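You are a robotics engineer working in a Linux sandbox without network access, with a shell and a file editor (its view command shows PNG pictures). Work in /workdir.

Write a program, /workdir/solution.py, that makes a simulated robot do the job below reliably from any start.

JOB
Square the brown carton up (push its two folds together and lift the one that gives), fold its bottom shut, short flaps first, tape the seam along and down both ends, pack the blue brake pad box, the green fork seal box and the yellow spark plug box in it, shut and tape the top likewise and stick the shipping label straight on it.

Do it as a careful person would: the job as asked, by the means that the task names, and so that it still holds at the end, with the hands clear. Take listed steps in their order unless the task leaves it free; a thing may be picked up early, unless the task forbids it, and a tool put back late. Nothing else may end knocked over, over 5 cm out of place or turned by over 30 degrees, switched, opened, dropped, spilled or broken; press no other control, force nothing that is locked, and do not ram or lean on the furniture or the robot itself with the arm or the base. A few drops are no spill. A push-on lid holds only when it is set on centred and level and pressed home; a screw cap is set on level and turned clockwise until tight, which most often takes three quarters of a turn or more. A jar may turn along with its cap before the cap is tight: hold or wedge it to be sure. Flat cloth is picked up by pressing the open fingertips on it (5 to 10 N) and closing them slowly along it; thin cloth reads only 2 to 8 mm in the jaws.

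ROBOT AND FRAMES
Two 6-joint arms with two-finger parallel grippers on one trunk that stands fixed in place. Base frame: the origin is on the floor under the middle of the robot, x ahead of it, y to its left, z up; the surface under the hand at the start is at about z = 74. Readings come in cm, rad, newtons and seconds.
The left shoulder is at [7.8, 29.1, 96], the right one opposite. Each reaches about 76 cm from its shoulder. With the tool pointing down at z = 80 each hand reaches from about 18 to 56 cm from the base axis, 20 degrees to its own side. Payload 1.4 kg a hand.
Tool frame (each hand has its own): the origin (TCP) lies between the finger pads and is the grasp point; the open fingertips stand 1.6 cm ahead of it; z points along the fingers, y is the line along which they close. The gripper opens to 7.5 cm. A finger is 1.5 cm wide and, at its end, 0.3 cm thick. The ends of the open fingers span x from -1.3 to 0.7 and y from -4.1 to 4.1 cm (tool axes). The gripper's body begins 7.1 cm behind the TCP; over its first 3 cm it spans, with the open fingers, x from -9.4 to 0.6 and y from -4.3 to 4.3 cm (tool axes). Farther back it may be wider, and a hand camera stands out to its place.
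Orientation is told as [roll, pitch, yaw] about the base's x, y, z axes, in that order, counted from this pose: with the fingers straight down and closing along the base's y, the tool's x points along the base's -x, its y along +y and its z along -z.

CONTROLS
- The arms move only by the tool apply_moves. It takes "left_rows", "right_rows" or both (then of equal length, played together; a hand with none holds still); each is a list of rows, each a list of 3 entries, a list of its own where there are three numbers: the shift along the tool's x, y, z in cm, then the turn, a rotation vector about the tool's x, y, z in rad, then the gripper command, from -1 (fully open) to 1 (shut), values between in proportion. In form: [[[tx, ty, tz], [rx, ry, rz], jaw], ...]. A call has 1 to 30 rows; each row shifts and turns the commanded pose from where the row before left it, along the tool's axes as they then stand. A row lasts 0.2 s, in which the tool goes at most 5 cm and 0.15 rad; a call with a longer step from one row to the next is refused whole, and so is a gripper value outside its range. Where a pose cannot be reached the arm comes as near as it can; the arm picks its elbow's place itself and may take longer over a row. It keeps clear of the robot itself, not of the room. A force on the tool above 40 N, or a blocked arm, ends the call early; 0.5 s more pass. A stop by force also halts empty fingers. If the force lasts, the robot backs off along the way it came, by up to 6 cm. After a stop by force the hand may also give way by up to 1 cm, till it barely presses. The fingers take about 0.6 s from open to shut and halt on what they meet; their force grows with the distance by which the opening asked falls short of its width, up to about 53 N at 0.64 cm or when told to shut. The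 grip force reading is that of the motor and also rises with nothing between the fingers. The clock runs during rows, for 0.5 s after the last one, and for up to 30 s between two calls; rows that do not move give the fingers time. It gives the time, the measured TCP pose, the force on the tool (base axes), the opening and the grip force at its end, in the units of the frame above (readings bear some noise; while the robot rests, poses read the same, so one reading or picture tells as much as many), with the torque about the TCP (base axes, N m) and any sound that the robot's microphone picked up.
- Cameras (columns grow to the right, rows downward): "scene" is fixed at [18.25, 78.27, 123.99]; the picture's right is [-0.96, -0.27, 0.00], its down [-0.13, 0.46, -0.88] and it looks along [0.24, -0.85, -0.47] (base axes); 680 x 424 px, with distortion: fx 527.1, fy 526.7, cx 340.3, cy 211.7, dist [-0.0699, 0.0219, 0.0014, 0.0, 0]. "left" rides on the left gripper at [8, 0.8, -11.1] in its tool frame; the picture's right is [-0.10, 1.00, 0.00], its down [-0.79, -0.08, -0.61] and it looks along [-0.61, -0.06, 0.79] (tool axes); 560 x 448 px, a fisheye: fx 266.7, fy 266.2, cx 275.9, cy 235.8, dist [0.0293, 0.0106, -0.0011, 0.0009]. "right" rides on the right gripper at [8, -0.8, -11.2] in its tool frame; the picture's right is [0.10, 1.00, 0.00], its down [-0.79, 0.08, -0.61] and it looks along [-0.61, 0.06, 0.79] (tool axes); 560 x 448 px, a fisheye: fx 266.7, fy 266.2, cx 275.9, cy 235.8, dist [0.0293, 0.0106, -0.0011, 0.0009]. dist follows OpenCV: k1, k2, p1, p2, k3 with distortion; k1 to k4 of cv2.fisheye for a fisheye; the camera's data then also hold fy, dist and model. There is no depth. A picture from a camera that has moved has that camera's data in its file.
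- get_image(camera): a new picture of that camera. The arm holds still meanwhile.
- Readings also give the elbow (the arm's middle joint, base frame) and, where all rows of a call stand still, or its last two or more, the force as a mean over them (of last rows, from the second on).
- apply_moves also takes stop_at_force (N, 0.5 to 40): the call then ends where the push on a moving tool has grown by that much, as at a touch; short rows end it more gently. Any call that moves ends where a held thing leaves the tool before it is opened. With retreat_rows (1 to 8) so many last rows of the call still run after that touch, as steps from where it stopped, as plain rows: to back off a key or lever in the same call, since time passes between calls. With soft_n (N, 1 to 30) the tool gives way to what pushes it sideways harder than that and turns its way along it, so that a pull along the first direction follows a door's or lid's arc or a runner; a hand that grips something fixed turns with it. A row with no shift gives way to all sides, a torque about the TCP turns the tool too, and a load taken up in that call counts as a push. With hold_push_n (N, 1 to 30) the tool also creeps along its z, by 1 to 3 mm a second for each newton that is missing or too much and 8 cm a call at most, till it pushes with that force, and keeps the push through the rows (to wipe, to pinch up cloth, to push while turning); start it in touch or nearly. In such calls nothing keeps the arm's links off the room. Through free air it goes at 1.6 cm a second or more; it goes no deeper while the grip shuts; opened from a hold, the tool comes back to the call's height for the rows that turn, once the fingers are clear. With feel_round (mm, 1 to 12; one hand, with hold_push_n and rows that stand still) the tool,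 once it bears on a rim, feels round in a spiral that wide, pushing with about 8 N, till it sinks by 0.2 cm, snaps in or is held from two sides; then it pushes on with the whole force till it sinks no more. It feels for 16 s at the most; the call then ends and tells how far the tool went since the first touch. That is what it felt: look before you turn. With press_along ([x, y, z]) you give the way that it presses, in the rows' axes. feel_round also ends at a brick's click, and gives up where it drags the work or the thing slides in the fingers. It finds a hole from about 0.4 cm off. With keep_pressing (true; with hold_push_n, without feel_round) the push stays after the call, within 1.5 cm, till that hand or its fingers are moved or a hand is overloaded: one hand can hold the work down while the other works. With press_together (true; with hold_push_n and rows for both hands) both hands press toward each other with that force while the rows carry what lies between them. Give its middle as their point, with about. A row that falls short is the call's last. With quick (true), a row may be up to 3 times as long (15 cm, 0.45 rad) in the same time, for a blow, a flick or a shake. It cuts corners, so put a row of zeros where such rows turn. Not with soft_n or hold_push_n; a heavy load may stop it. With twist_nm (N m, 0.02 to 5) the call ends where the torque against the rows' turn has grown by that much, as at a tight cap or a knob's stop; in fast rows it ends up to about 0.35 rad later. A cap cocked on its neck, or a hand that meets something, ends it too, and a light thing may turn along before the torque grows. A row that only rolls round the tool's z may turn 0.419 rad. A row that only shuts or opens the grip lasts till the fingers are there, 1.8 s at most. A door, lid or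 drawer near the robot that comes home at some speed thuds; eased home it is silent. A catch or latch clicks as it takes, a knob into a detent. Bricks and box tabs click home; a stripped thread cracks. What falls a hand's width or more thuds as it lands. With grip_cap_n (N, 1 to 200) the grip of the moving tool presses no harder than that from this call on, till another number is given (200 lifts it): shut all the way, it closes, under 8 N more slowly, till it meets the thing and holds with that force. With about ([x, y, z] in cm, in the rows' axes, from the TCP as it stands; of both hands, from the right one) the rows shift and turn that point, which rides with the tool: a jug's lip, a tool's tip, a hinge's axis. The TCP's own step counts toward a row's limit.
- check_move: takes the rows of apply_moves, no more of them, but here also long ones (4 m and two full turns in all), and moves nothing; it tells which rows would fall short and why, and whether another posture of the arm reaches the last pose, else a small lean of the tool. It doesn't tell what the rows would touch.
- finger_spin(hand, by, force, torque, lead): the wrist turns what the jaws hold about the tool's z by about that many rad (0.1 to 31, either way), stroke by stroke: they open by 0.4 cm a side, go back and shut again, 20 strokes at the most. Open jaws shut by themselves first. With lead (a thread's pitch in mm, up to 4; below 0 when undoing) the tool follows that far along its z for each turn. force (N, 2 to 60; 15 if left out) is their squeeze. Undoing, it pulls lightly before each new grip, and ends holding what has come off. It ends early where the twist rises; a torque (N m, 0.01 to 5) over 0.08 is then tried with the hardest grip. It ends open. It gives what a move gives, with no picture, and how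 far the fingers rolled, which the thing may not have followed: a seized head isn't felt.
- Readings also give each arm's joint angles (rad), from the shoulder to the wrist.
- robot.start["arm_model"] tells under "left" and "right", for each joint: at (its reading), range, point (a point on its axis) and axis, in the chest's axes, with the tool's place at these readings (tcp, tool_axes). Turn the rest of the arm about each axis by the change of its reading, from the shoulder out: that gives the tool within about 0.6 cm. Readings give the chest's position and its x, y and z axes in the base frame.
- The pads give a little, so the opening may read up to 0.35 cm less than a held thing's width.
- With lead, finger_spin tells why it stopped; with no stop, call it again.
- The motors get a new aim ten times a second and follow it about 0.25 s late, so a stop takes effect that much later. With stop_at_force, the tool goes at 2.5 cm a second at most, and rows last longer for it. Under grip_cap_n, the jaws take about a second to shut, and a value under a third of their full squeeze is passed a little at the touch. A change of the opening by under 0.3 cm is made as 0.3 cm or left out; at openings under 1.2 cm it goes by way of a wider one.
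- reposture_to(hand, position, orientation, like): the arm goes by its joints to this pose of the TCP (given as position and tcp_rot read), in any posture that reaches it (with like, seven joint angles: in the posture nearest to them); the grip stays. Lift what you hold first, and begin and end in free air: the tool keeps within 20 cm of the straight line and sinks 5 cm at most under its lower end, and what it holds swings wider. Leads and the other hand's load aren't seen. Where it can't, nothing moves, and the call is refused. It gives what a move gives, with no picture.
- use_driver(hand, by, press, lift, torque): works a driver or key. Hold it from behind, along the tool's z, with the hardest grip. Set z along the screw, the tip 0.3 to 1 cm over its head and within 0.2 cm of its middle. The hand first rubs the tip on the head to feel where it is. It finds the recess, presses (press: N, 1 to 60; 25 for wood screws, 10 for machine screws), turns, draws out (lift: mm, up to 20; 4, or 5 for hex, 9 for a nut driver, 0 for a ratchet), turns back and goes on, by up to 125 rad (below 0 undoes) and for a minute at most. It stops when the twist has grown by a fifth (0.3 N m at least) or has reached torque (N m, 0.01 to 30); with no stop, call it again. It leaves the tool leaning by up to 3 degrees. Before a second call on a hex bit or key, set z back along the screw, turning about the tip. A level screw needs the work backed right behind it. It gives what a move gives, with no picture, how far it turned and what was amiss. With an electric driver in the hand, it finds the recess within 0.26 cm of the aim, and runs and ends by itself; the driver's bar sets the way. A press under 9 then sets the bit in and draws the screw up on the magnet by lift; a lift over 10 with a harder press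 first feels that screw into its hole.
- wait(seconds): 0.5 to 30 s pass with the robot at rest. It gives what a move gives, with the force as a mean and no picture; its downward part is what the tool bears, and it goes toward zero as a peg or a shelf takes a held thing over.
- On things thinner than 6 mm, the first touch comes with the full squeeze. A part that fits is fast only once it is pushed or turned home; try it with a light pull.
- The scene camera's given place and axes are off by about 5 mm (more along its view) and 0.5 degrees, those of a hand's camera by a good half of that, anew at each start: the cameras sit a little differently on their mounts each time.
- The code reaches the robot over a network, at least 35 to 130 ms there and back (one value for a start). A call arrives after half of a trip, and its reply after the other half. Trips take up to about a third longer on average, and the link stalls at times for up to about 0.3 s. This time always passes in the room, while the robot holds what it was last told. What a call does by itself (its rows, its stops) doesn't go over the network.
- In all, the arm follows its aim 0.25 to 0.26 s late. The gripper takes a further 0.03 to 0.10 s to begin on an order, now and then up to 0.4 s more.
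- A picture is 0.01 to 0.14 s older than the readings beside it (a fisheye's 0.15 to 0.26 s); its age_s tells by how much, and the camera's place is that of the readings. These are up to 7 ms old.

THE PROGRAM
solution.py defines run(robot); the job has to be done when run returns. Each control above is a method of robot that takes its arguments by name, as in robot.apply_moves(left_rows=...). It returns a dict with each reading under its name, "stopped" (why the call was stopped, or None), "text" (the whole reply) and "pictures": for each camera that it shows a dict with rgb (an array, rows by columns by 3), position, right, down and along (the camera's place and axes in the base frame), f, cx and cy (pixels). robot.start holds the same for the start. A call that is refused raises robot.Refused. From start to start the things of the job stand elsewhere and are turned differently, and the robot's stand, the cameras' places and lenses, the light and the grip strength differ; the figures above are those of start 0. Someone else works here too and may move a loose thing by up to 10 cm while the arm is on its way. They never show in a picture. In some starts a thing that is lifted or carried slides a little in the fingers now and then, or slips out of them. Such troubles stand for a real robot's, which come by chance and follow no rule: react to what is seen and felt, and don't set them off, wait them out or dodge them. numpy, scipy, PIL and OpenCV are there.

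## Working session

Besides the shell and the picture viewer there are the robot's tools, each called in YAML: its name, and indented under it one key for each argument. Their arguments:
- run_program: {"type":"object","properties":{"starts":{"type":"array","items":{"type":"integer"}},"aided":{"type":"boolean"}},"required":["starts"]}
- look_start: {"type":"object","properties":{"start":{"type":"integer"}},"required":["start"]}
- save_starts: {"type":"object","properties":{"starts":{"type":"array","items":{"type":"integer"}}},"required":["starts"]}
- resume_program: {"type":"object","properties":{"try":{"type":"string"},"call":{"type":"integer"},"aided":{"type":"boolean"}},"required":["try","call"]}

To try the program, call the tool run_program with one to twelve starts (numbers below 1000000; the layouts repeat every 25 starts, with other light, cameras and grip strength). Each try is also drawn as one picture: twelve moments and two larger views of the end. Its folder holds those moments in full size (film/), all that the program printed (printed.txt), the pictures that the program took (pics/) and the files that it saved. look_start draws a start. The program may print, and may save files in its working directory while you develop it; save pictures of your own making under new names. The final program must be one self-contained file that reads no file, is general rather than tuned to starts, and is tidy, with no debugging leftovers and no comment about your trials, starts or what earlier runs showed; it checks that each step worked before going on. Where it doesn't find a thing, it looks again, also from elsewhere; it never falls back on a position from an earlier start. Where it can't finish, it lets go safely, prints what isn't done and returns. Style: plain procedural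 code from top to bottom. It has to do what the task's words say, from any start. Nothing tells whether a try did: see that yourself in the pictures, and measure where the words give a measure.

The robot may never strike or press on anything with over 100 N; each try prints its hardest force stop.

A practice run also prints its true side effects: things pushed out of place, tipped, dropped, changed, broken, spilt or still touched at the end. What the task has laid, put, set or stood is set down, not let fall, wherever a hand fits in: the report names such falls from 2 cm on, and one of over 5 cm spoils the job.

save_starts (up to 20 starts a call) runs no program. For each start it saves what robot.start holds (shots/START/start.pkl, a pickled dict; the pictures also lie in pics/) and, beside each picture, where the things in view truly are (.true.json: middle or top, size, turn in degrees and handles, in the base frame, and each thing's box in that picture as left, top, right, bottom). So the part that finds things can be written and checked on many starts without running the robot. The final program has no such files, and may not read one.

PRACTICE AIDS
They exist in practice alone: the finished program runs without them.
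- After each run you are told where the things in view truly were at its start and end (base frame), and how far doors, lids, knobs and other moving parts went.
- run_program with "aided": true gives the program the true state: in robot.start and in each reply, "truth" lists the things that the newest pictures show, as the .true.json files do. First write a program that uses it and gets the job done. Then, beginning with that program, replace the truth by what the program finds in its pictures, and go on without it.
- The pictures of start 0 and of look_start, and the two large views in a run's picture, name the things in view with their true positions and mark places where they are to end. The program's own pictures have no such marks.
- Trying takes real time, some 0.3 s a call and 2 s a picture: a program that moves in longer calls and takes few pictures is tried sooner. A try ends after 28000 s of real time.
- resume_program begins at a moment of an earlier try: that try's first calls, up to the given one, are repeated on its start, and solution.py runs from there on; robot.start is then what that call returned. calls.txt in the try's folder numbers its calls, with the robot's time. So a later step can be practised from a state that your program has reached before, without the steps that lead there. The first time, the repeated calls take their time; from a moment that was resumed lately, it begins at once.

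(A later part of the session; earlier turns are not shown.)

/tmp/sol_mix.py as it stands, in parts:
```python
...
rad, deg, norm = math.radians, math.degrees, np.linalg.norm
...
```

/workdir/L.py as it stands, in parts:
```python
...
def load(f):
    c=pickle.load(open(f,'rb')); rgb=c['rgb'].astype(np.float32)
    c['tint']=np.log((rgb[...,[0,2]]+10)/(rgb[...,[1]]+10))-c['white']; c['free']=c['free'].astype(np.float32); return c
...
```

View /workdir/runs/144_start700/film.png

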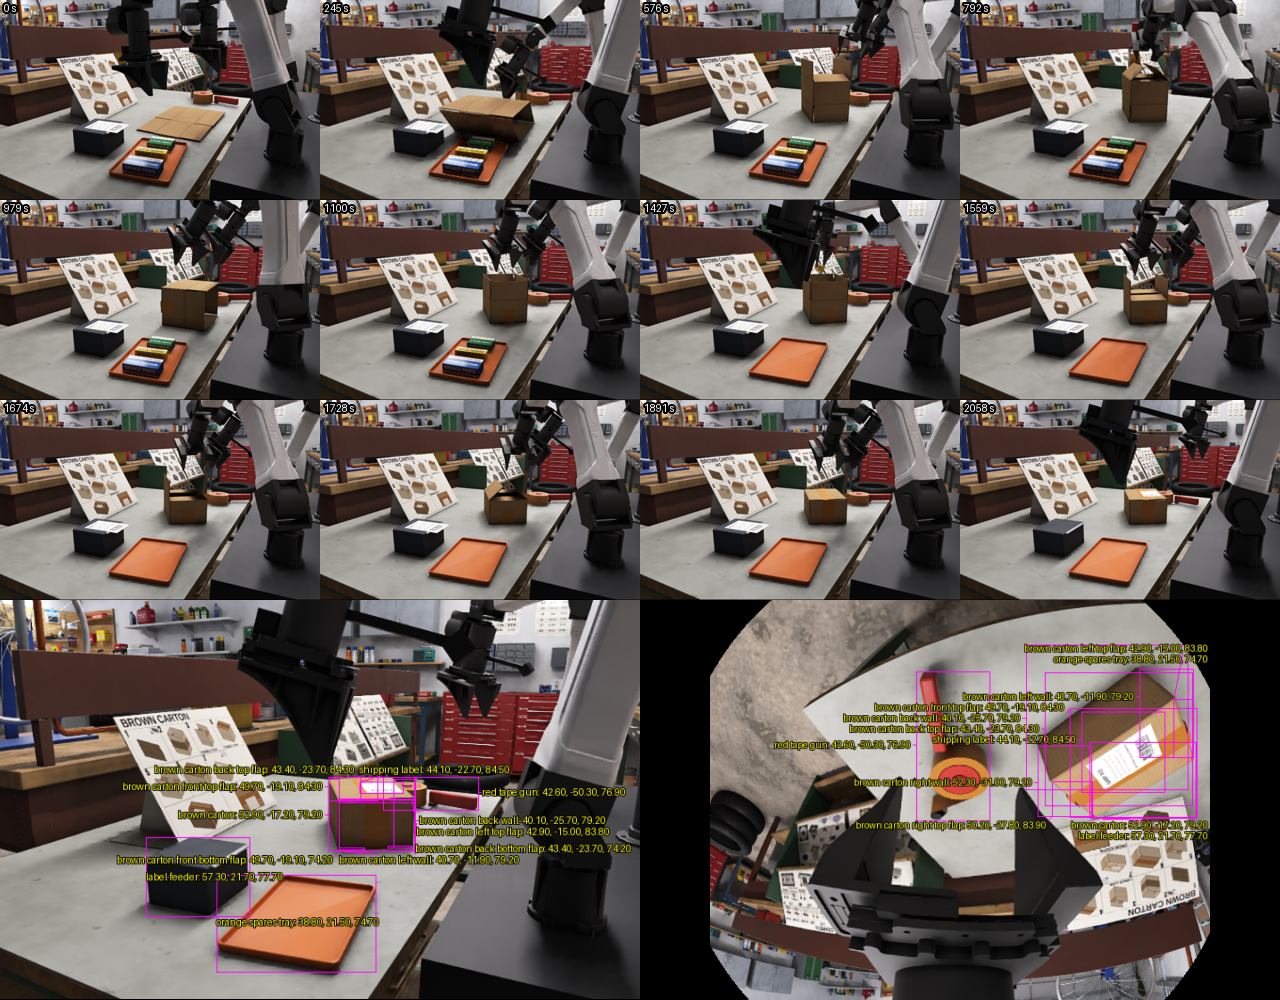

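```bash
cd /workdir; ls runs/144_start700/pics | tail -24 | tr '\n' ' '; echo; tail -5 runs/144_start700/calls.txt | cut -c1-150; grep -n "def " src/g_tape.py src/i_label.py; ls *.py
```

```text
946_left.json 946_left.png 947_right.json 947_right.png 950_right.json 950_right.png 954_right.json 954_right.png 968_scene.json 968_scene.png 969_left.json 969_left.png 970_right.json 970_right.png 974_right.json 974_right.png 990_scene.json 990_scene.png 991_left.json 991_left.png 992_right.json 992_right.png 994_right.json 994_right.png 
1061 2053.7 s apply_moves
1062 2054.5 s apply_moves
1063 2054.6 s get_image
1064 2056.0 s apply_moves
1065 2058.1 s apply_moves
src/g_tape.py:14:def gripping(gun, grip, up=0.0):
src/g_tape.py:18:def in_tool(grip, points):
src/g_tape.py:22:def handle_grip(along, pitch, rolled, side):
src/g_tape.py:28:def note_gun(x, up):
src/g_tape.py:32:def seek_gun(x, y):
src/g_tape.py:43:def locate_gun():
src/g_tape.py:53:def hold_gun(grip):
src/g_tape.py:59:def grasp_gun(grip, force=200):
src/g_tape.py:74:def take_gun(grip):
src/g_tape.py:80:def check_grip():
src/g_tape.py:93:def release_gun(x):
src/g_tape.py:105:def put_gun(x):
src/g_tape.py:111:def drag_gun(far=10):
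src/g_tape.py:118:    def judge(x):
src/g_tape.py:135:def spare_places(*headings):
src/g_tape.py:142:def shift_gun(*goals):
src/g_tape.py:159:def move_gun(x):
src/g_tape.py:174:def gun_room(x, blocks, up=1, spare=0.0):
src/g_tape.py:182:def handle_at(x):
src/g_tape.py:187:def gun_rest(flat):
src/g_tape.py:192:    def judge(x):
src/g_tape.py:200:def turn_gun_over(length=26.0, swing=60):
src/g_tape.py:208:    def grip(x, angle):
src/g_tape.py:212:    def laying(x, angle, up=2.0):
src/g_tape.py:215:    def raising(x, angle):
src/g_tape.py:222:    def judge(x):
src/g_tape.py:253:def taping(along, high, lean):
src/g_tape.py:261:def roll(*legs):
src/g_tape.py:282:def tape_end(side, lean, start, stop):
src/g_tape.py:296:def press_shut():
src/g_tape.py:310:def lift_left():
src/g_tape.py:316:def steady(tail, lean):
src/g_tape.py:322:    def judge(x):
src/g_tape.py:337:def tape(tail, lean=45):
src/i_label.py:9:def seek_label():
src/i_label.py:24:def pinching(label, by, droop, yaw):
src/i_label.py:29:def take_label():
src/i_label.py:48:def label_place():
src/i_label.py:53:def laying(high, back, askew=(0, 0, 0)):
src/i_label.py:58:def sight_label():
src/i_label.py:62:    def sheet(x):
src/i_label.py:77:def stick_label():
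src/i_label.py:108:def check_label():
L.py
col.py
crop.py
cs.py
cv.py
dry.py
dry_more.py
fast.py
final.py
lay.py
lay2.py
mont.py
ov.py
ov2.py
plot.py
pnp.py
solution.py
sub.py
t308.py
t_cal.py
t_gun.py
t_white.py
t_white2.py
tl.py
```

```bash
cd /workdir; cat src/g_tape.py
```

```text
# ---------------------------------------------------------------- the tape gun

# The gun is carried about in a grip from behind the handle, but taping needs the reverse grip.
HANDLE = vec(-19.5, 3.2, 0)
WORK_GRIP = (HANDLE, tool(180, -20))
GUN_POINTS = filled([corners(b) for b in GUN], 2.0)
ROLLER = 1.15
END = LONG / 2 + BOARD + ROLLER
BEAR, NONE = 2.4, (0, 0, 0)


def gripping(gun, grip, up=0.0):
    return within(gun, *grip[0]) + up * EZ, gun[1] @ grip[1]


def in_tool(grip, points):
    return (points - grip[0]) @ grip[1]


def handle_grip(along, pitch, rolled, side):
    """A grip on the handle, this far along the gun. To reach far, the hand may lean aside, and then grips a little higher."""
    side = np.sign(side) * np.clip(abs(side) - 6, 0, 30)
    return vec(along, HANDLE[1] * S.up, abs(side) / 28), tool(0, pitch, rolled, side)


def note_gun(x, up):
    S.spot["gun"], S.up, S.room["gun"] = x, up, carried(upright(*x, GUN_HIGH), mirrored(GUN, up))


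def seek_gun(x, y):
    """Look for the gun round a place, from elsewhere if need be."""
    S.room.pop("gun", None)
    for turned, reach in ((0, 15), (30, 20), (-20, 24), (10, 30)):
        zone = corners(block((x - reach, x + reach), (y - 0.8 * reach, y + 0.8 * reach), (GUN_HIGH, GUN_HIGH)))
        found = find_gun(watch("right", zone, reach, 12 + reach, turned), around(x, y, reach + 18))
        if found:
            return note_gun(*found)
    raise Trouble("the tape gun was not found")


def locate_gun():
    """Find the gun again, and turn it over if it has fallen on its back."""
    for _ in range(5):
        seek_gun(*within(upright(*S.spot["gun"], 0), -14, 3 * S.up, 0)[:2])
        if S.up > 0:
            return
        turn_gun_over()
    raise Trouble("the tape gun stays overturned")


def hold_gun(grip):
    S.grip = grip
    carry("right", "gun", in_tool(grip, GUN_POINTS * (1, S.up, 1)), (4.5, in_tool(grip, vec(-13, 4.5 * S.up, 0))))
    S.push["right"] = (S.push["right"][0], in_tool(grip, np.zeros(3)))


def grasp_gun(grip, force=200):
    approach("right", gripping(upright(*S.spot["gun"], GUN_HIGH), grip, 6), OPEN)
    x, share = fit_gun(look("right"), S.spot["gun"], S.up)
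    log("gun again", x - S.spot["gun"], share)
    if share < 0.35:
        raise Trouble("the tape gun has moved")
    move(v=1, right=gripping(upright(*x, GUN_HIGH), grip))
    settle("right")
    if not shut("right", force, 1.5, 2.8):
        raise Trouble("the tape gun's handle is not between the fingers")
    S.spot["gun"] = x
    S.spot.setdefault("home", x)
    del S.room["gun"]


def take_gun(grip):
    grasp_gun(grip)
    hold_gun(grip)
    move(v=1, right=shifted(S.aim["right"], 3 * EZ)); th('gun', ['right'])


def check_grip():
    """See by its red hub how far the gun has slid in the fingers."""
    cam, (p, R) = look("right"), pose("right")
    Q = R @ S.grip[1].T
    build = lambda x: (carried((p - Q @ (S.grip[0] + (x[0], 0, x[1])), Q), GUN_RED[1:]), [cam])
    x, shares = fit(build, (0, 0), np.zeros(2), (1, 1), [hued(cam, RED, 17)], (40, 25, 12, 6, 4, 4), 0.4)
    log("grip", x, shares)
    if shares[0] > 0.3:
        hold_gun((S.grip[0] + (x[0], 0, x[1]), S.grip[1]))
    if opening("right") < 1.5 or shares[0] <= 0.3 or np.any(np.abs(S.grip[0] - HANDLE) > (2.5, 1, 0.9)):
        raise Trouble("the tape gun has slipped in the fingers")


def release_gun(x):
    """Press the gun onto the bench at x, y and heading, and let go of it."""
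    gun = upright(*x, GUN_HIGH)
    S.push["right"] = (np.zeros(3), S.load["right"][1])
    move(v=0.5, right=gripping(gun, S.grip), push=dict(right=-(S.load["right"][0] + 0.5) * EZ)); th('put', ['right'])
    carry("right", None)
    S.push["right"] = (np.zeros(3), TIP)
    stay("right", n=5, gap=dict(right=OPEN))
    move(v=2, right=gripping(gun, S.grip, 6))
    note_gun(x, S.up)


def put_gun(x):
    travel("right", gripping(upright(*x, GUN_HIGH), S.grip, 3))
    settle("right")
    release_gun(x)


def drag_gun(far=10):
    """If the gun's handle lies far off and there is room, bear on the gun with both fingertips and drag it nearer."""
    gun, blocks = upright(*S.spot["gun"], GUN_HIGH), surroundings("gun")
    top, shift = within(gun, -10.4, 4.5 * S.up, 2.6), lambda x: far * vec(cos(x[2]), sin(x[2]), 0)
    ahead = np.clip(norm(top[:2] - (6, -30)) - 64, 0, 4) / far
    pose_at = lambda x, t, high=0: fingertips(top + (t + ahead) * shift(x) + high * EZ, EZ, tool(x[0], x[1]), 2)

    def judge(x):
        yield gun_room(S.spot["gun"] + shift(x), surroundings("gun", "table"), S.up, 0.5)
        for t, high in itertools.product((0, 1), (0, 4)):
            yield ease("right", pose_at(x, t, high), blocks, 2, mate("right"))

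    away = (within(gun, HANDLE[0], 0, 0) - (6, -30, 0))[:2]
    x, worst = choose(judge, (heading(away), 25, heading(away) + 180), (15, 15, 25)); log('drag', x, worst)
    if norm(away) < 48 or worst < -0.3:
        return False
    approach("right", pose_at(x, 0, 4), 2)
    move(v=0.5, right=pose_at(x, 0), push=dict(right=-12 * EZ), lenient=2); th('pressed', ['right'])
    move(v=0.5, right=pose_at(x, 1), lenient=2); th('dragged', ['right'])
    note_gun(S.spot["gun"] + 0.7 * shift(x), S.up)
    let_go()
    return True


def spare_places(*headings):
    """Ways for the gun to lie at its resting place with these headings."""
    middle = within(upright(*S.spot["rest"], 0), -12, 4, 0)[:2]
    places = (vec(*within(upright(*middle, a, 0), 12, -4 * S.up, 0)[:2], a) for a in headings)
    return [x for x in places if gun_room(x, surroundings("gun", "table"), S.up) > -0.5]


def shift_gun(*goals):
    """Carry the gun to the first of these places for which a grip serves; if none serves well, drag it nearer instead."""
    blocks, worst = surroundings("gun"), -1
    for goal, rolled in itertools.product(goals, (0, 180)):
        grip = lambda p: handle_grip(HANDLE[0] - np.clip(p[1], 0, 2), p[0], rolled, p[2])
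        ways = list(itertools.product((upright(*S.spot["gun"], GUN_HIGH), upright(*goal, GUN_HIGH)), (6, 0)))
        p, worst = choose(lambda p: (ease("right", gripping(gun, grip(p), up), blocks, OPEN) for gun, up in ways), (20, 0, 0), (15, 1, 12)); log('take', rolled, p, worst)
        if worst > -0.3:
            break
    if worst < 0.3 and drag_gun():
        return
    if worst <= -0.3:
        raise Trouble("there is no room to take the tape gun")
    take_gun(grip(p))
    put_gun(goal)


def move_gun(x):
    """Set the gun down at x, y and heading, if need be by way of its resting place."""
    if not S.thing["right"]:
        locate_gun()
    for _ in range(4):
        if S.thing["right"]:
            put_gun(x)
        else:
            shift_gun(x, S.spot["rest"], *spare_places(95, -70))
        locate_gun()
        if norm(S.spot["gun"][:2] - x[:2]) < 3 and abs(wrap(S.spot["gun"][2] - x[2])) < 8:
            return
    raise Trouble("the tape gun does not lie where it is wanted")


def gun_room(x, blocks, up=1, spare=0.0):
    """How well the gun would lie at x, y and heading: on the bench, and clear of the blocks."""
    gun = upright(*x, GUN_HIGH)
    inside = corners(*carried(gun, mirrored(GUN[:2], up))).min(0) - S.spot["corner"]
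    free = clearance(gun[0] + GUN_POINTS * (1, up, 1) @ gun[1].T, blocks).min()
    return min(min(*inside[:2] / 2, free / 4) + spare, free - 1)


def handle_at(x):
    """The gun's x, y and heading, from those of its handle."""
    return vec(*within(upright(*x, 0), *-HANDLE)[:2], x[2])


def gun_rest(flat):
    """A place for the gun out of the carton's way, where it can be taken in either grip."""
    base, blocks = lying(*flat, 2), surroundings("gun", "carton", "table")
    busy = [(within(base, 0, -18, 0), base[1], vec(14, 8, 9))] + [(*upright(*S.spot[k], TABLE), vec(17, 13, 9)) for k in ("work", "turning")]

    def judge(x):
        yield gun_room(handle_at(x), busy + blocks)
        for grip, up in itertools.product(((HANDLE, tool(0, 30)), WORK_GRIP), (0, 6)):
            yield ease("right", gripping(upright(*handle_at(x), GUN_HIGH), grip, up), blocks, OPEN)

    return handle_at(decide("set the gun down", judge, (flat[0] - 11, flat[1] - 50, 30), (5, 5, 15)))


def turn_gun_over(length=26.0, swing=60):
    """Take the overturned gun loosely by its handle's end and raise that till the gun hangs; grip hard, swing it on, and set it down
    the right way up. Where there is no room for that, shift the gun instead.
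    The numbers are where the handle comes to lie, the hand's pitch and lean at the start, its pitch at the end, and where the gun hangs."""
    middle, yaw = within(upright(*S.spot["gun"], 0), -9, -HANDLE[1], 0), S.spot["gun"][2]
    rolled = 180 * (abs(wrap(yaw - heading(middle - (6, -30, 0)))) > 90)
    first = lambda x: handle_grip(-length, x[3], rolled, x[4])

    def grip(x, angle):
        point = vec(x[6] * sin(angle) - length, HANDLE[1], length * sin(min(90, 1.15 * angle)))
        return point, tool(0, x[5] - swing * max(0, angle / 45 - 1), 180 - rolled)

    def laying(x, angle, up=2.0):
        return gripping(upright(*handle_at(x[:3]), GUN_HIGH), grip(x, angle), up)

    def raising(x, angle):
        start, top = gripping(upright(*S.spot["gun"], GUN_HIGH), first(x)), laying(x, 90)
        p, R = between(start, top, 1 - cos(angle))
        return vec(*p[:2], start[0][2] + (top[0][2] - start[0][2]) * sin(angle)), R

    blocks, things = surroundings("gun"), surroundings("gun", "table")

    def judge(x):
        yield (x[6] - 8) / 3
        yield ease("right", laying(x, 90), blocks, 2.2)
        yield gun_room(handle_at(x[:3]), things, spare=0.3)
        for goal in (raising(x, 0), shifted(raising(x, 0), 6 * EZ), laying(x, 0, 0), laying(x, 0, 6)):
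            yield ease("right", goal, blocks, OPEN)
        for goal in (raising(x, 35), raising(x, 65), laying(x, 65), laying(x, 45), laying(x, 20)):
            yield ease("right", goal, blocks, 2.2)

    seeds = [(*middle[:2], yaw + d, 0, 0, 20, 15) for d in (180, 135, 225)]
    x, worst = max((choose(judge, seed, (7, 7, 25, 25, 12, 20, 6)) for seed in seeds), key=lambda f: f[1]); log('turn over', x, worst)
    travel("left", PARK["left"])
    if worst < -0.3:
        return shift_gun(*spare_places(-20, 20, -125, 95, 55))
    grasp_gun(first(x), 12)
    S.grip = grip(x, 0)
    for load, angles in ((2.5, np.linspace(0, 65, 30)), (4.5, np.linspace(65, 90, 20))):
        carry("right", "gun", load=(load, np.zeros(3)))
        play(dict(right=[raising(x, angle) for angle in angles])); th('raised', ['right'])
    rest(2)
    stay("right", n=6, grip_cap_n=200)
    S.up = 1
    hold_gun(S.grip)
    play(dict(right=[laying(x, angle) for angle in np.linspace(90, 40, 25)])); th('swung', ['right'])
    carry("right", "gun", load=(0.5, np.zeros(3)))
    play(dict(right=[laying(x, angle, 1) for angle in np.linspace(40, 0, 30)]), grip_cap_n=30); th('laid', ['right'])
    release_gun(handle_at(x[:3]))


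# ---------------------------------------------------------------- taping

def taping(along, high, lean):
    """The tool's pose with the roller's axis this far along the seam and this high over the carton's top.
    At the ends the roller turns to lie flat on the walls."""
    u, v = -EZ * cos(lean) - EY * sin(lean), EZ * sin(lean) - EY * cos(lean)
    skew = np.clip(88.5 - S.shape[0], -3.5, 2) * np.clip((abs(along) - 10.2) / 2, 0, 1)
    return world(gripping((along * EY + (TOP + high) * EZ, rot(EZ, skew) @ np.column_stack([u, v, np.cross(u, v)])), S.grip))


def roll(*legs):
    """Take the roller through legs (along, high, lean, force, rows). Where it presses, the left hand, if it is on the carton,
    bears down hard meanwhile. Gives the number of times that the tape was heard to pay out."""
    path, forces = [S.aim["right"]], [S.push["right"][0]]
    for along, high, lean, force, n in legs:
        path += line(path[-1], taping(along, high, lean), n)
        forces += list(np.linspace(forces[-1], way(*force), n + 1)[1:])
    S.heard, light = [], S.push["left"][0]
    if np.any(light) and norm(forces, axis=1).max() > 3:
        hard = light * np.interp(range(len(path) + 7), (-1, 3, len(path) + 2, len(path) + 6), (1, BEAR, BEAR, 1))[:, None]
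        play(dict(left=[S.aim["left"]], right=path[:1] * 3 + path + path[-1:] * 4),
             dict(left=hard, right=np.array(forces[:1] * 3 + forces + forces[-1:] * 4)), lenient=1)
    else:
        play(dict(right=path[1:]), dict(right=np.array(forces[1:])), lenient=1)
    G = world((np.zeros(3), np.eye(3)))[1]
    log('roll', legs[-1][:3], G.T @ miss("right"), np.round(G.T @ S.last['right_contact_force']), G.T @ miss("left"), truth().get('brown carton', {}).get('centre'), trail('left'))
    if "snap" in S.heard:
        raise Trouble("the tape parted too soon")
    return S.heard.count("rip")


def tape_end(side, lean, start, stop):
    """Roll the tape onto an end wall between two depths, and note by the roller where the wall then stands."""
    for force in (5.5, 7):
        roll((side * (END + 0.8), -start, lean, NONE, 4))
        settle("right")
        push, along = vec(0, -side * force, 0), side * END
        taken = roll((along, -start, lean, NONE, 2), (along, -start, lean, push, 3), (along, -stop, lean, push, 10), (along, -stop, lean, 2.2 * unit(push), 3))
        note_carton(shifted(S.place, way(0, miss("right") @ way(0, 1, 0), 0)), S.shape)
        roll((along + side * 0.8, -stop, lean, NONE, 4))
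        if taken:
            return
    raise Trouble("the tape does not take on an end of the carton")


def press_shut():
    """Press both long flaps down with the left hand astride the seam."""
    pose_at = lambda x, high: world(at(vec(0, 5, TOP + high), tool(-90, x[0]), TIP))
    blocks = surroundings("carton") + carton_with({FAR: 90, NEAR: 90})
    x = decide("press the flaps shut", lambda x: (ease("left", pose_at(x, high), blocks, OPEN, touching=True) for high in (0, 7)), (25,), (8,))
    approach("left", pose_at(x, 7), OPEN)
    confirm()
    move(v=1, left=pose_at(x, 3.8))
    force = bearable("left", pose_at(x, 0), -9 * EZ)
    move(v=0.4, left=pose_at(x, 1.5), gap=dict(left=6), push=dict(left=0.8 * force), lenient=2); th('p2', ['left'])
    play(dict(left=line(pose_at(x, 1.5), pose_at(x, 0), 4) + [pose_at(x, 0)] * 9), dict(left=np.outer(np.interp(range(13), (0, 4, 8, 11), (1, 1.7, 1.7, 1)), force)),
         dict(left=4.2), lenient=2); th('p3', ['left']); log('force', force)


def lift_left():
    stay("left", push=dict(left=np.zeros(3)))
    move(v=1, left=shifted(S.aim["left"], 4 * EZ - S.aim["left"][1][:, 2]))
    travel("left", PARK["left"])


def steady(tail, lean):
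    """Bear on the top beyond the seam with the flanks of the left fingers, leaving the left end free for the gun."""
    pose_at = lambda x, high=0: fingertips(world((vec(x[2], x[3], TOP + high), np.eye(3)))[0], EZ, tool(x[0], x[1]), 2.5)
    guns = [figure("right", taping(*a, lean)) for a in ((END + 1, -tail), (END + 1, ROLLER + 0.6), (END, -1), (9, ROLLER))]
    blocks = surroundings()

    def judge(x):
        yield (6.4 - x[2]) / 0.8
        yield (9.5 - x[3]) / 2
        yield (x[1] - 62) / 10
        for gun in guns:
            yield ease("left", pose_at(x), blocks, 2.5, gun, True)
            yield ease("left", leading("left", pose_at(x), -8 * BEAR * EZ), ROBOT, 2.5, [part[gun[2] != 1] for part in gun[:2]])
        yield ease("left", pose_at(x, 4), blocks, 2.5, mate("left"), True)

    x = decide("steady the carton", judge, (heading(way(0, -1, 0)) - 35, 76, 5.3, 7), (20, 8, 1, 3))
    approach("left", pose_at(x, 4), 2.5)
    confirm(2.5)
    move(v=0.5, left=pose_at(x), push=dict(left=bearable("left", pose_at(x), -9 * EZ)), lenient=2); th('steady')


def tape(tail, lean=45):
    """Run the gun's roller up the right end, along the seam and down the left end, and pull away to part the tape."""
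    if S.thing["right"]:
        put_gun(S.spot["rest"])
    to_work((FAR, NEAR))
    locate_gun()
    if min(ease("right", gripping(upright(*S.spot["gun"], GUN_HIGH), WORK_GRIP, up), surroundings("gun"), OPEN) for up in (0, 6)) < -0.3:
        move_gun(S.spot["rest"])
    take_gun(WORK_GRIP)
    travel("right", taping(-END - 4, -tail, 0))
    press_shut()
    check_grip()
    tape_end(-1, 0, tail, 1.2); th('end', ['left'])
    if miss("left")[2] > 1.3:
        raise Trouble("the long flaps do not shut")
    roll((-END - 0.8, ROLLER + 0.8, 0, NONE, 5), (-10, ROLLER + 0.8, 0, NONE, 6))
    settle("right")
    down = (0, 0, -6)
    if roll((-10, ROLLER, 0, down, 4), (-2.5, ROLLER, 0, down, 13)) < 2:
        raise Trouble("the tape does not take on the seam")
    note_flaps({FAR: 90, NEAR: 90})
    lift_left()
    roll((4, ROLLER, 25, down, 13)); th('top')
    steady(tail, lean)
    check_grip()
    if not roll((10.2, ROLLER, lean, down, 13), (10.2, ROLLER + 0.7, lean, NONE, 3)):
        raise Trouble("the tape does not take on the seam")
    roll((END + 0.8, ROLLER + 0.7, lean, NONE, 6))
    tape_end(1, lean, 1.2, tail + 0.3); th('end')
    lift_left()
    S.heard = []
    move(v=1, right=taping(END + 10, 1 - tail, lean)); th('cut')
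    if "snap" not in S.heard:
        raise Trouble("the tape was not heard to part")
    put_gun(S.spot["rest"])
    survey((FAR, NEAR))
    if min(S.shape[2][FAR], S.shape[2][NEAR]) < 80:
        raise Trouble("the tape does not hold the flaps shut")
    note_flaps({FAR: 90, NEAR: 90})
```

```bash
cd /workdir; cat > ver.py <<'EOF'
"""ver.py RUN : end-state crops of each try (scene end, label check picture, tape check pictures)."""
import sys, glob, json, os, numpy as np, cv2
run = sys.argv[1]
def proj(js, P):
    c = json.load(open(js)); R = np.array([c['right'], c['down'], c['along']]); q = R @ (np.array(P) - c['position'])
    if q[2] < 1: return None
    if 'fish' in str(c.get('model', '')):
        r = np.hypot(q[0], q[1]); th = np.arctan2(r, q[2]); return c['cx'] + c['f'] * th * q[0] / r, c['cy'] + c['f'] * th * q[1] / r, c['f'] / np.linalg.norm(q), np.array(c['position'])
    return c['cx'] + c['f'] * q[0] / q[2], c['cy'] + c['f'] * q[1] / q[2], c['f'] / q[2], np.array(c['position'])
def crop(png, P, half=15, size=300):
    u = proj(png[:-4] + '.json', P); im = cv2.imread(png); h = int(half * u[2])
    im = cv2.copyMakeBorder(im, 400, 400, 400, 400, cv2.BORDER_CONSTANT)
    x, y = int(u[0]) + 400, int(u[1]) + 400
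    return cv2.resize(im[y - h:y + h, x - h:x + h], (size, size), interpolation=cv2.INTER_CUBIC)
if __name__ == '__main__':
    d = sorted(glob.glob(f'runs/{run}_*'))[0]
    pics = sorted(glob.glob(d + '/pics/*.png'), key=lambda p: int(os.path.basename(p).split('_')[0]))
    for p in pics[-40:]:
        c = json.load(open(p[:-4] + '.json')); print(os.path.basename(p), np.round(c['position']), np.round(c['along'], 1))
EOF
python3 ver.py 144
```

```text
909_scene.png [  8.  79. 107.] [ 0.4 -0.9 -0.2]
910_left.png [ 30.  -2. 102.] [ 0.6 -0.8 -0.2]
911_right.png [ 21. -27. 102.] [ 1.  -0.  -0.3]
915_scene.png [  8.  79. 107.] [ 0.4 -0.9 -0.2]
916_left.png [ 30.  -2. 102.] [ 0.6 -0.8 -0.2]
917_right.png [ 21. -27. 102.] [ 1.  -0.  -0.3]
919_scene.png [  8.  79. 107.] [ 0.4 -0.9 -0.2]
920_left.png [39.  5. 90.] [ 0.5 -0.8  0.3]
921_right.png [ 21. -27. 102.] [ 1.  -0.  -0.3]
939_scene.png [  8.  79. 107.] [ 0.4 -0.9 -0.2]
940_left.png [ 29.  -2. 102.] [ 0.6 -0.8 -0.2]
941_right.png [ 21. -27. 103.] [ 1.  -0.  -0.2]
945_scene.png [  8.  79. 107.] [ 0.4 -0.9 -0.2]
946_left.png [ 29.  -2. 102.] [ 0.6 -0.8 -0.2]
947_right.png [ 21. -27. 102.] [ 1.   0.  -0.3]
950_right.png [ 21. -44. 104.] [ 0.7 -0.1 -0.7]
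954_right.png [ 34. -56.  96.] [-0.3 -0.3 -0.9]
968_scene.png [  8.  79. 107.] [ 0.4 -0.9 -0.2]
969_left.png [37. -6. 97.] [ 0.5 -0.9 -0.2]
970_right.png [ 46. -46.  97.] [0.8 0.6 0.3]
974_right.png [ 46. -46.  97.] [0.8 0.6 0.3]
990_scene.png [  8.  79. 107.] [ 0.4 -0.9 -0.2]
991_left.png [52.  0. 85.] [-0.4 -0.8  0.4]
992_right.png [ 31. -21. 103.] [0.7 0.6 0.3]
994_right.png [ 31. -21. 103.] [0.7 0.6 0.3]
1016_scene.png [  8.  79. 107.] [ 0.4 -0.9 -0.2]
1017_left.png [ 30.  -1. 101.] [ 0.7 -0.7 -0.2]
1018_right.png [ 21. -26. 102.] [ 1.   0.2 -0.2]
1022_scene.png [  8.  79. 107.] [ 0.4 -0.9 -0.2]
1023_left.png [ 30.  -0. 102.] [ 0.7 -0.7 -0.2]
1024_right.png [ 21. -26. 102.] [ 1.   0.2 -0.2]
1028_left.png [ 42.  23. 102.] [ 0.8 -0.2 -0.6]
1045_right.png [ 37. -23. 106.] [ 0.8  0.2 -0.6]
1046_scene.png [  8.  79. 107.] [ 0.4 -0.9 -0.2]
1047_left.png [ 39.  -5. 100.] [ 0.  -1.  -0.3]
1048_right.png [ 37. -23. 106.] [ 0.8  0.2 -0.6]
1088_right.png [ 36. -24. 102.] [ 0.7  0.1 -0.7]
1092_right.png [ 21. -44. 105.] [ 0.8 -0.1 -0.7]
1096_right.png [ 22. -65.  92.] [ 0.7  0.4 -0.6]
1111_right.png [ 27. -42. 105.] [ 0.8 -0.  -0.6]
```

```bash
cd /workdir; cat >> ver.py <<'EOF'
EOF
cat > ver2.py <<'EOF'
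import sys, glob, json, os, numpy as np, cv2
from ver import proj, crop
run = sys.argv[1]; dirs = sorted(glob.glob(f'runs/{run}_*')); rows = []
for d in dirs:
    pics = sorted(glob.glob(d + '/pics/*.png'), key=lambda p: int(os.path.basename(p).split('_')[0]))
    P = np.array([46, -22.5, 80.])
    sc = [p for p in pics if 'scene' in p]
    i = pics.index(sc[-1])
    after = [p for p in pics[i + 3:] if 'right' in p]
    tiles = [crop(sc[-1], P, 16, 260), crop(pics[i + 2], P + (0, 0, 3), 14, 260), crop(after[0], P + (0, 0, 4), 15, 260)]
    side = [p for p in after[1:] if json.load(open(p[:-4] + '.json'))['position'][1] < -50 and (proj(p[:-4] + '.json', P) or (0,))[0] > 40]
    p = (side or after)[-1 if not side else 0]
    try: tiles.append(crop(p, P, 18, 260))
    except Exception: tiles.append(np.zeros((260, 260, 3), np.uint8))
    row = np.hstack(tiles); cv2.putText(row, d[-3:], (4, 20), 0, 0.7, (0, 255, 255), 2); rows.append(row)
while len(rows) % 6: rows.append(np.zeros_like(rows[0]))
for k in range(0, len(rows), 6):
    cv2.imwrite(f'/tmp/ver_{k // 6}.png', np.vstack(rows[k:k + 6]))
EOF
python3 ver2.py 144
```

```text
(no output)
```

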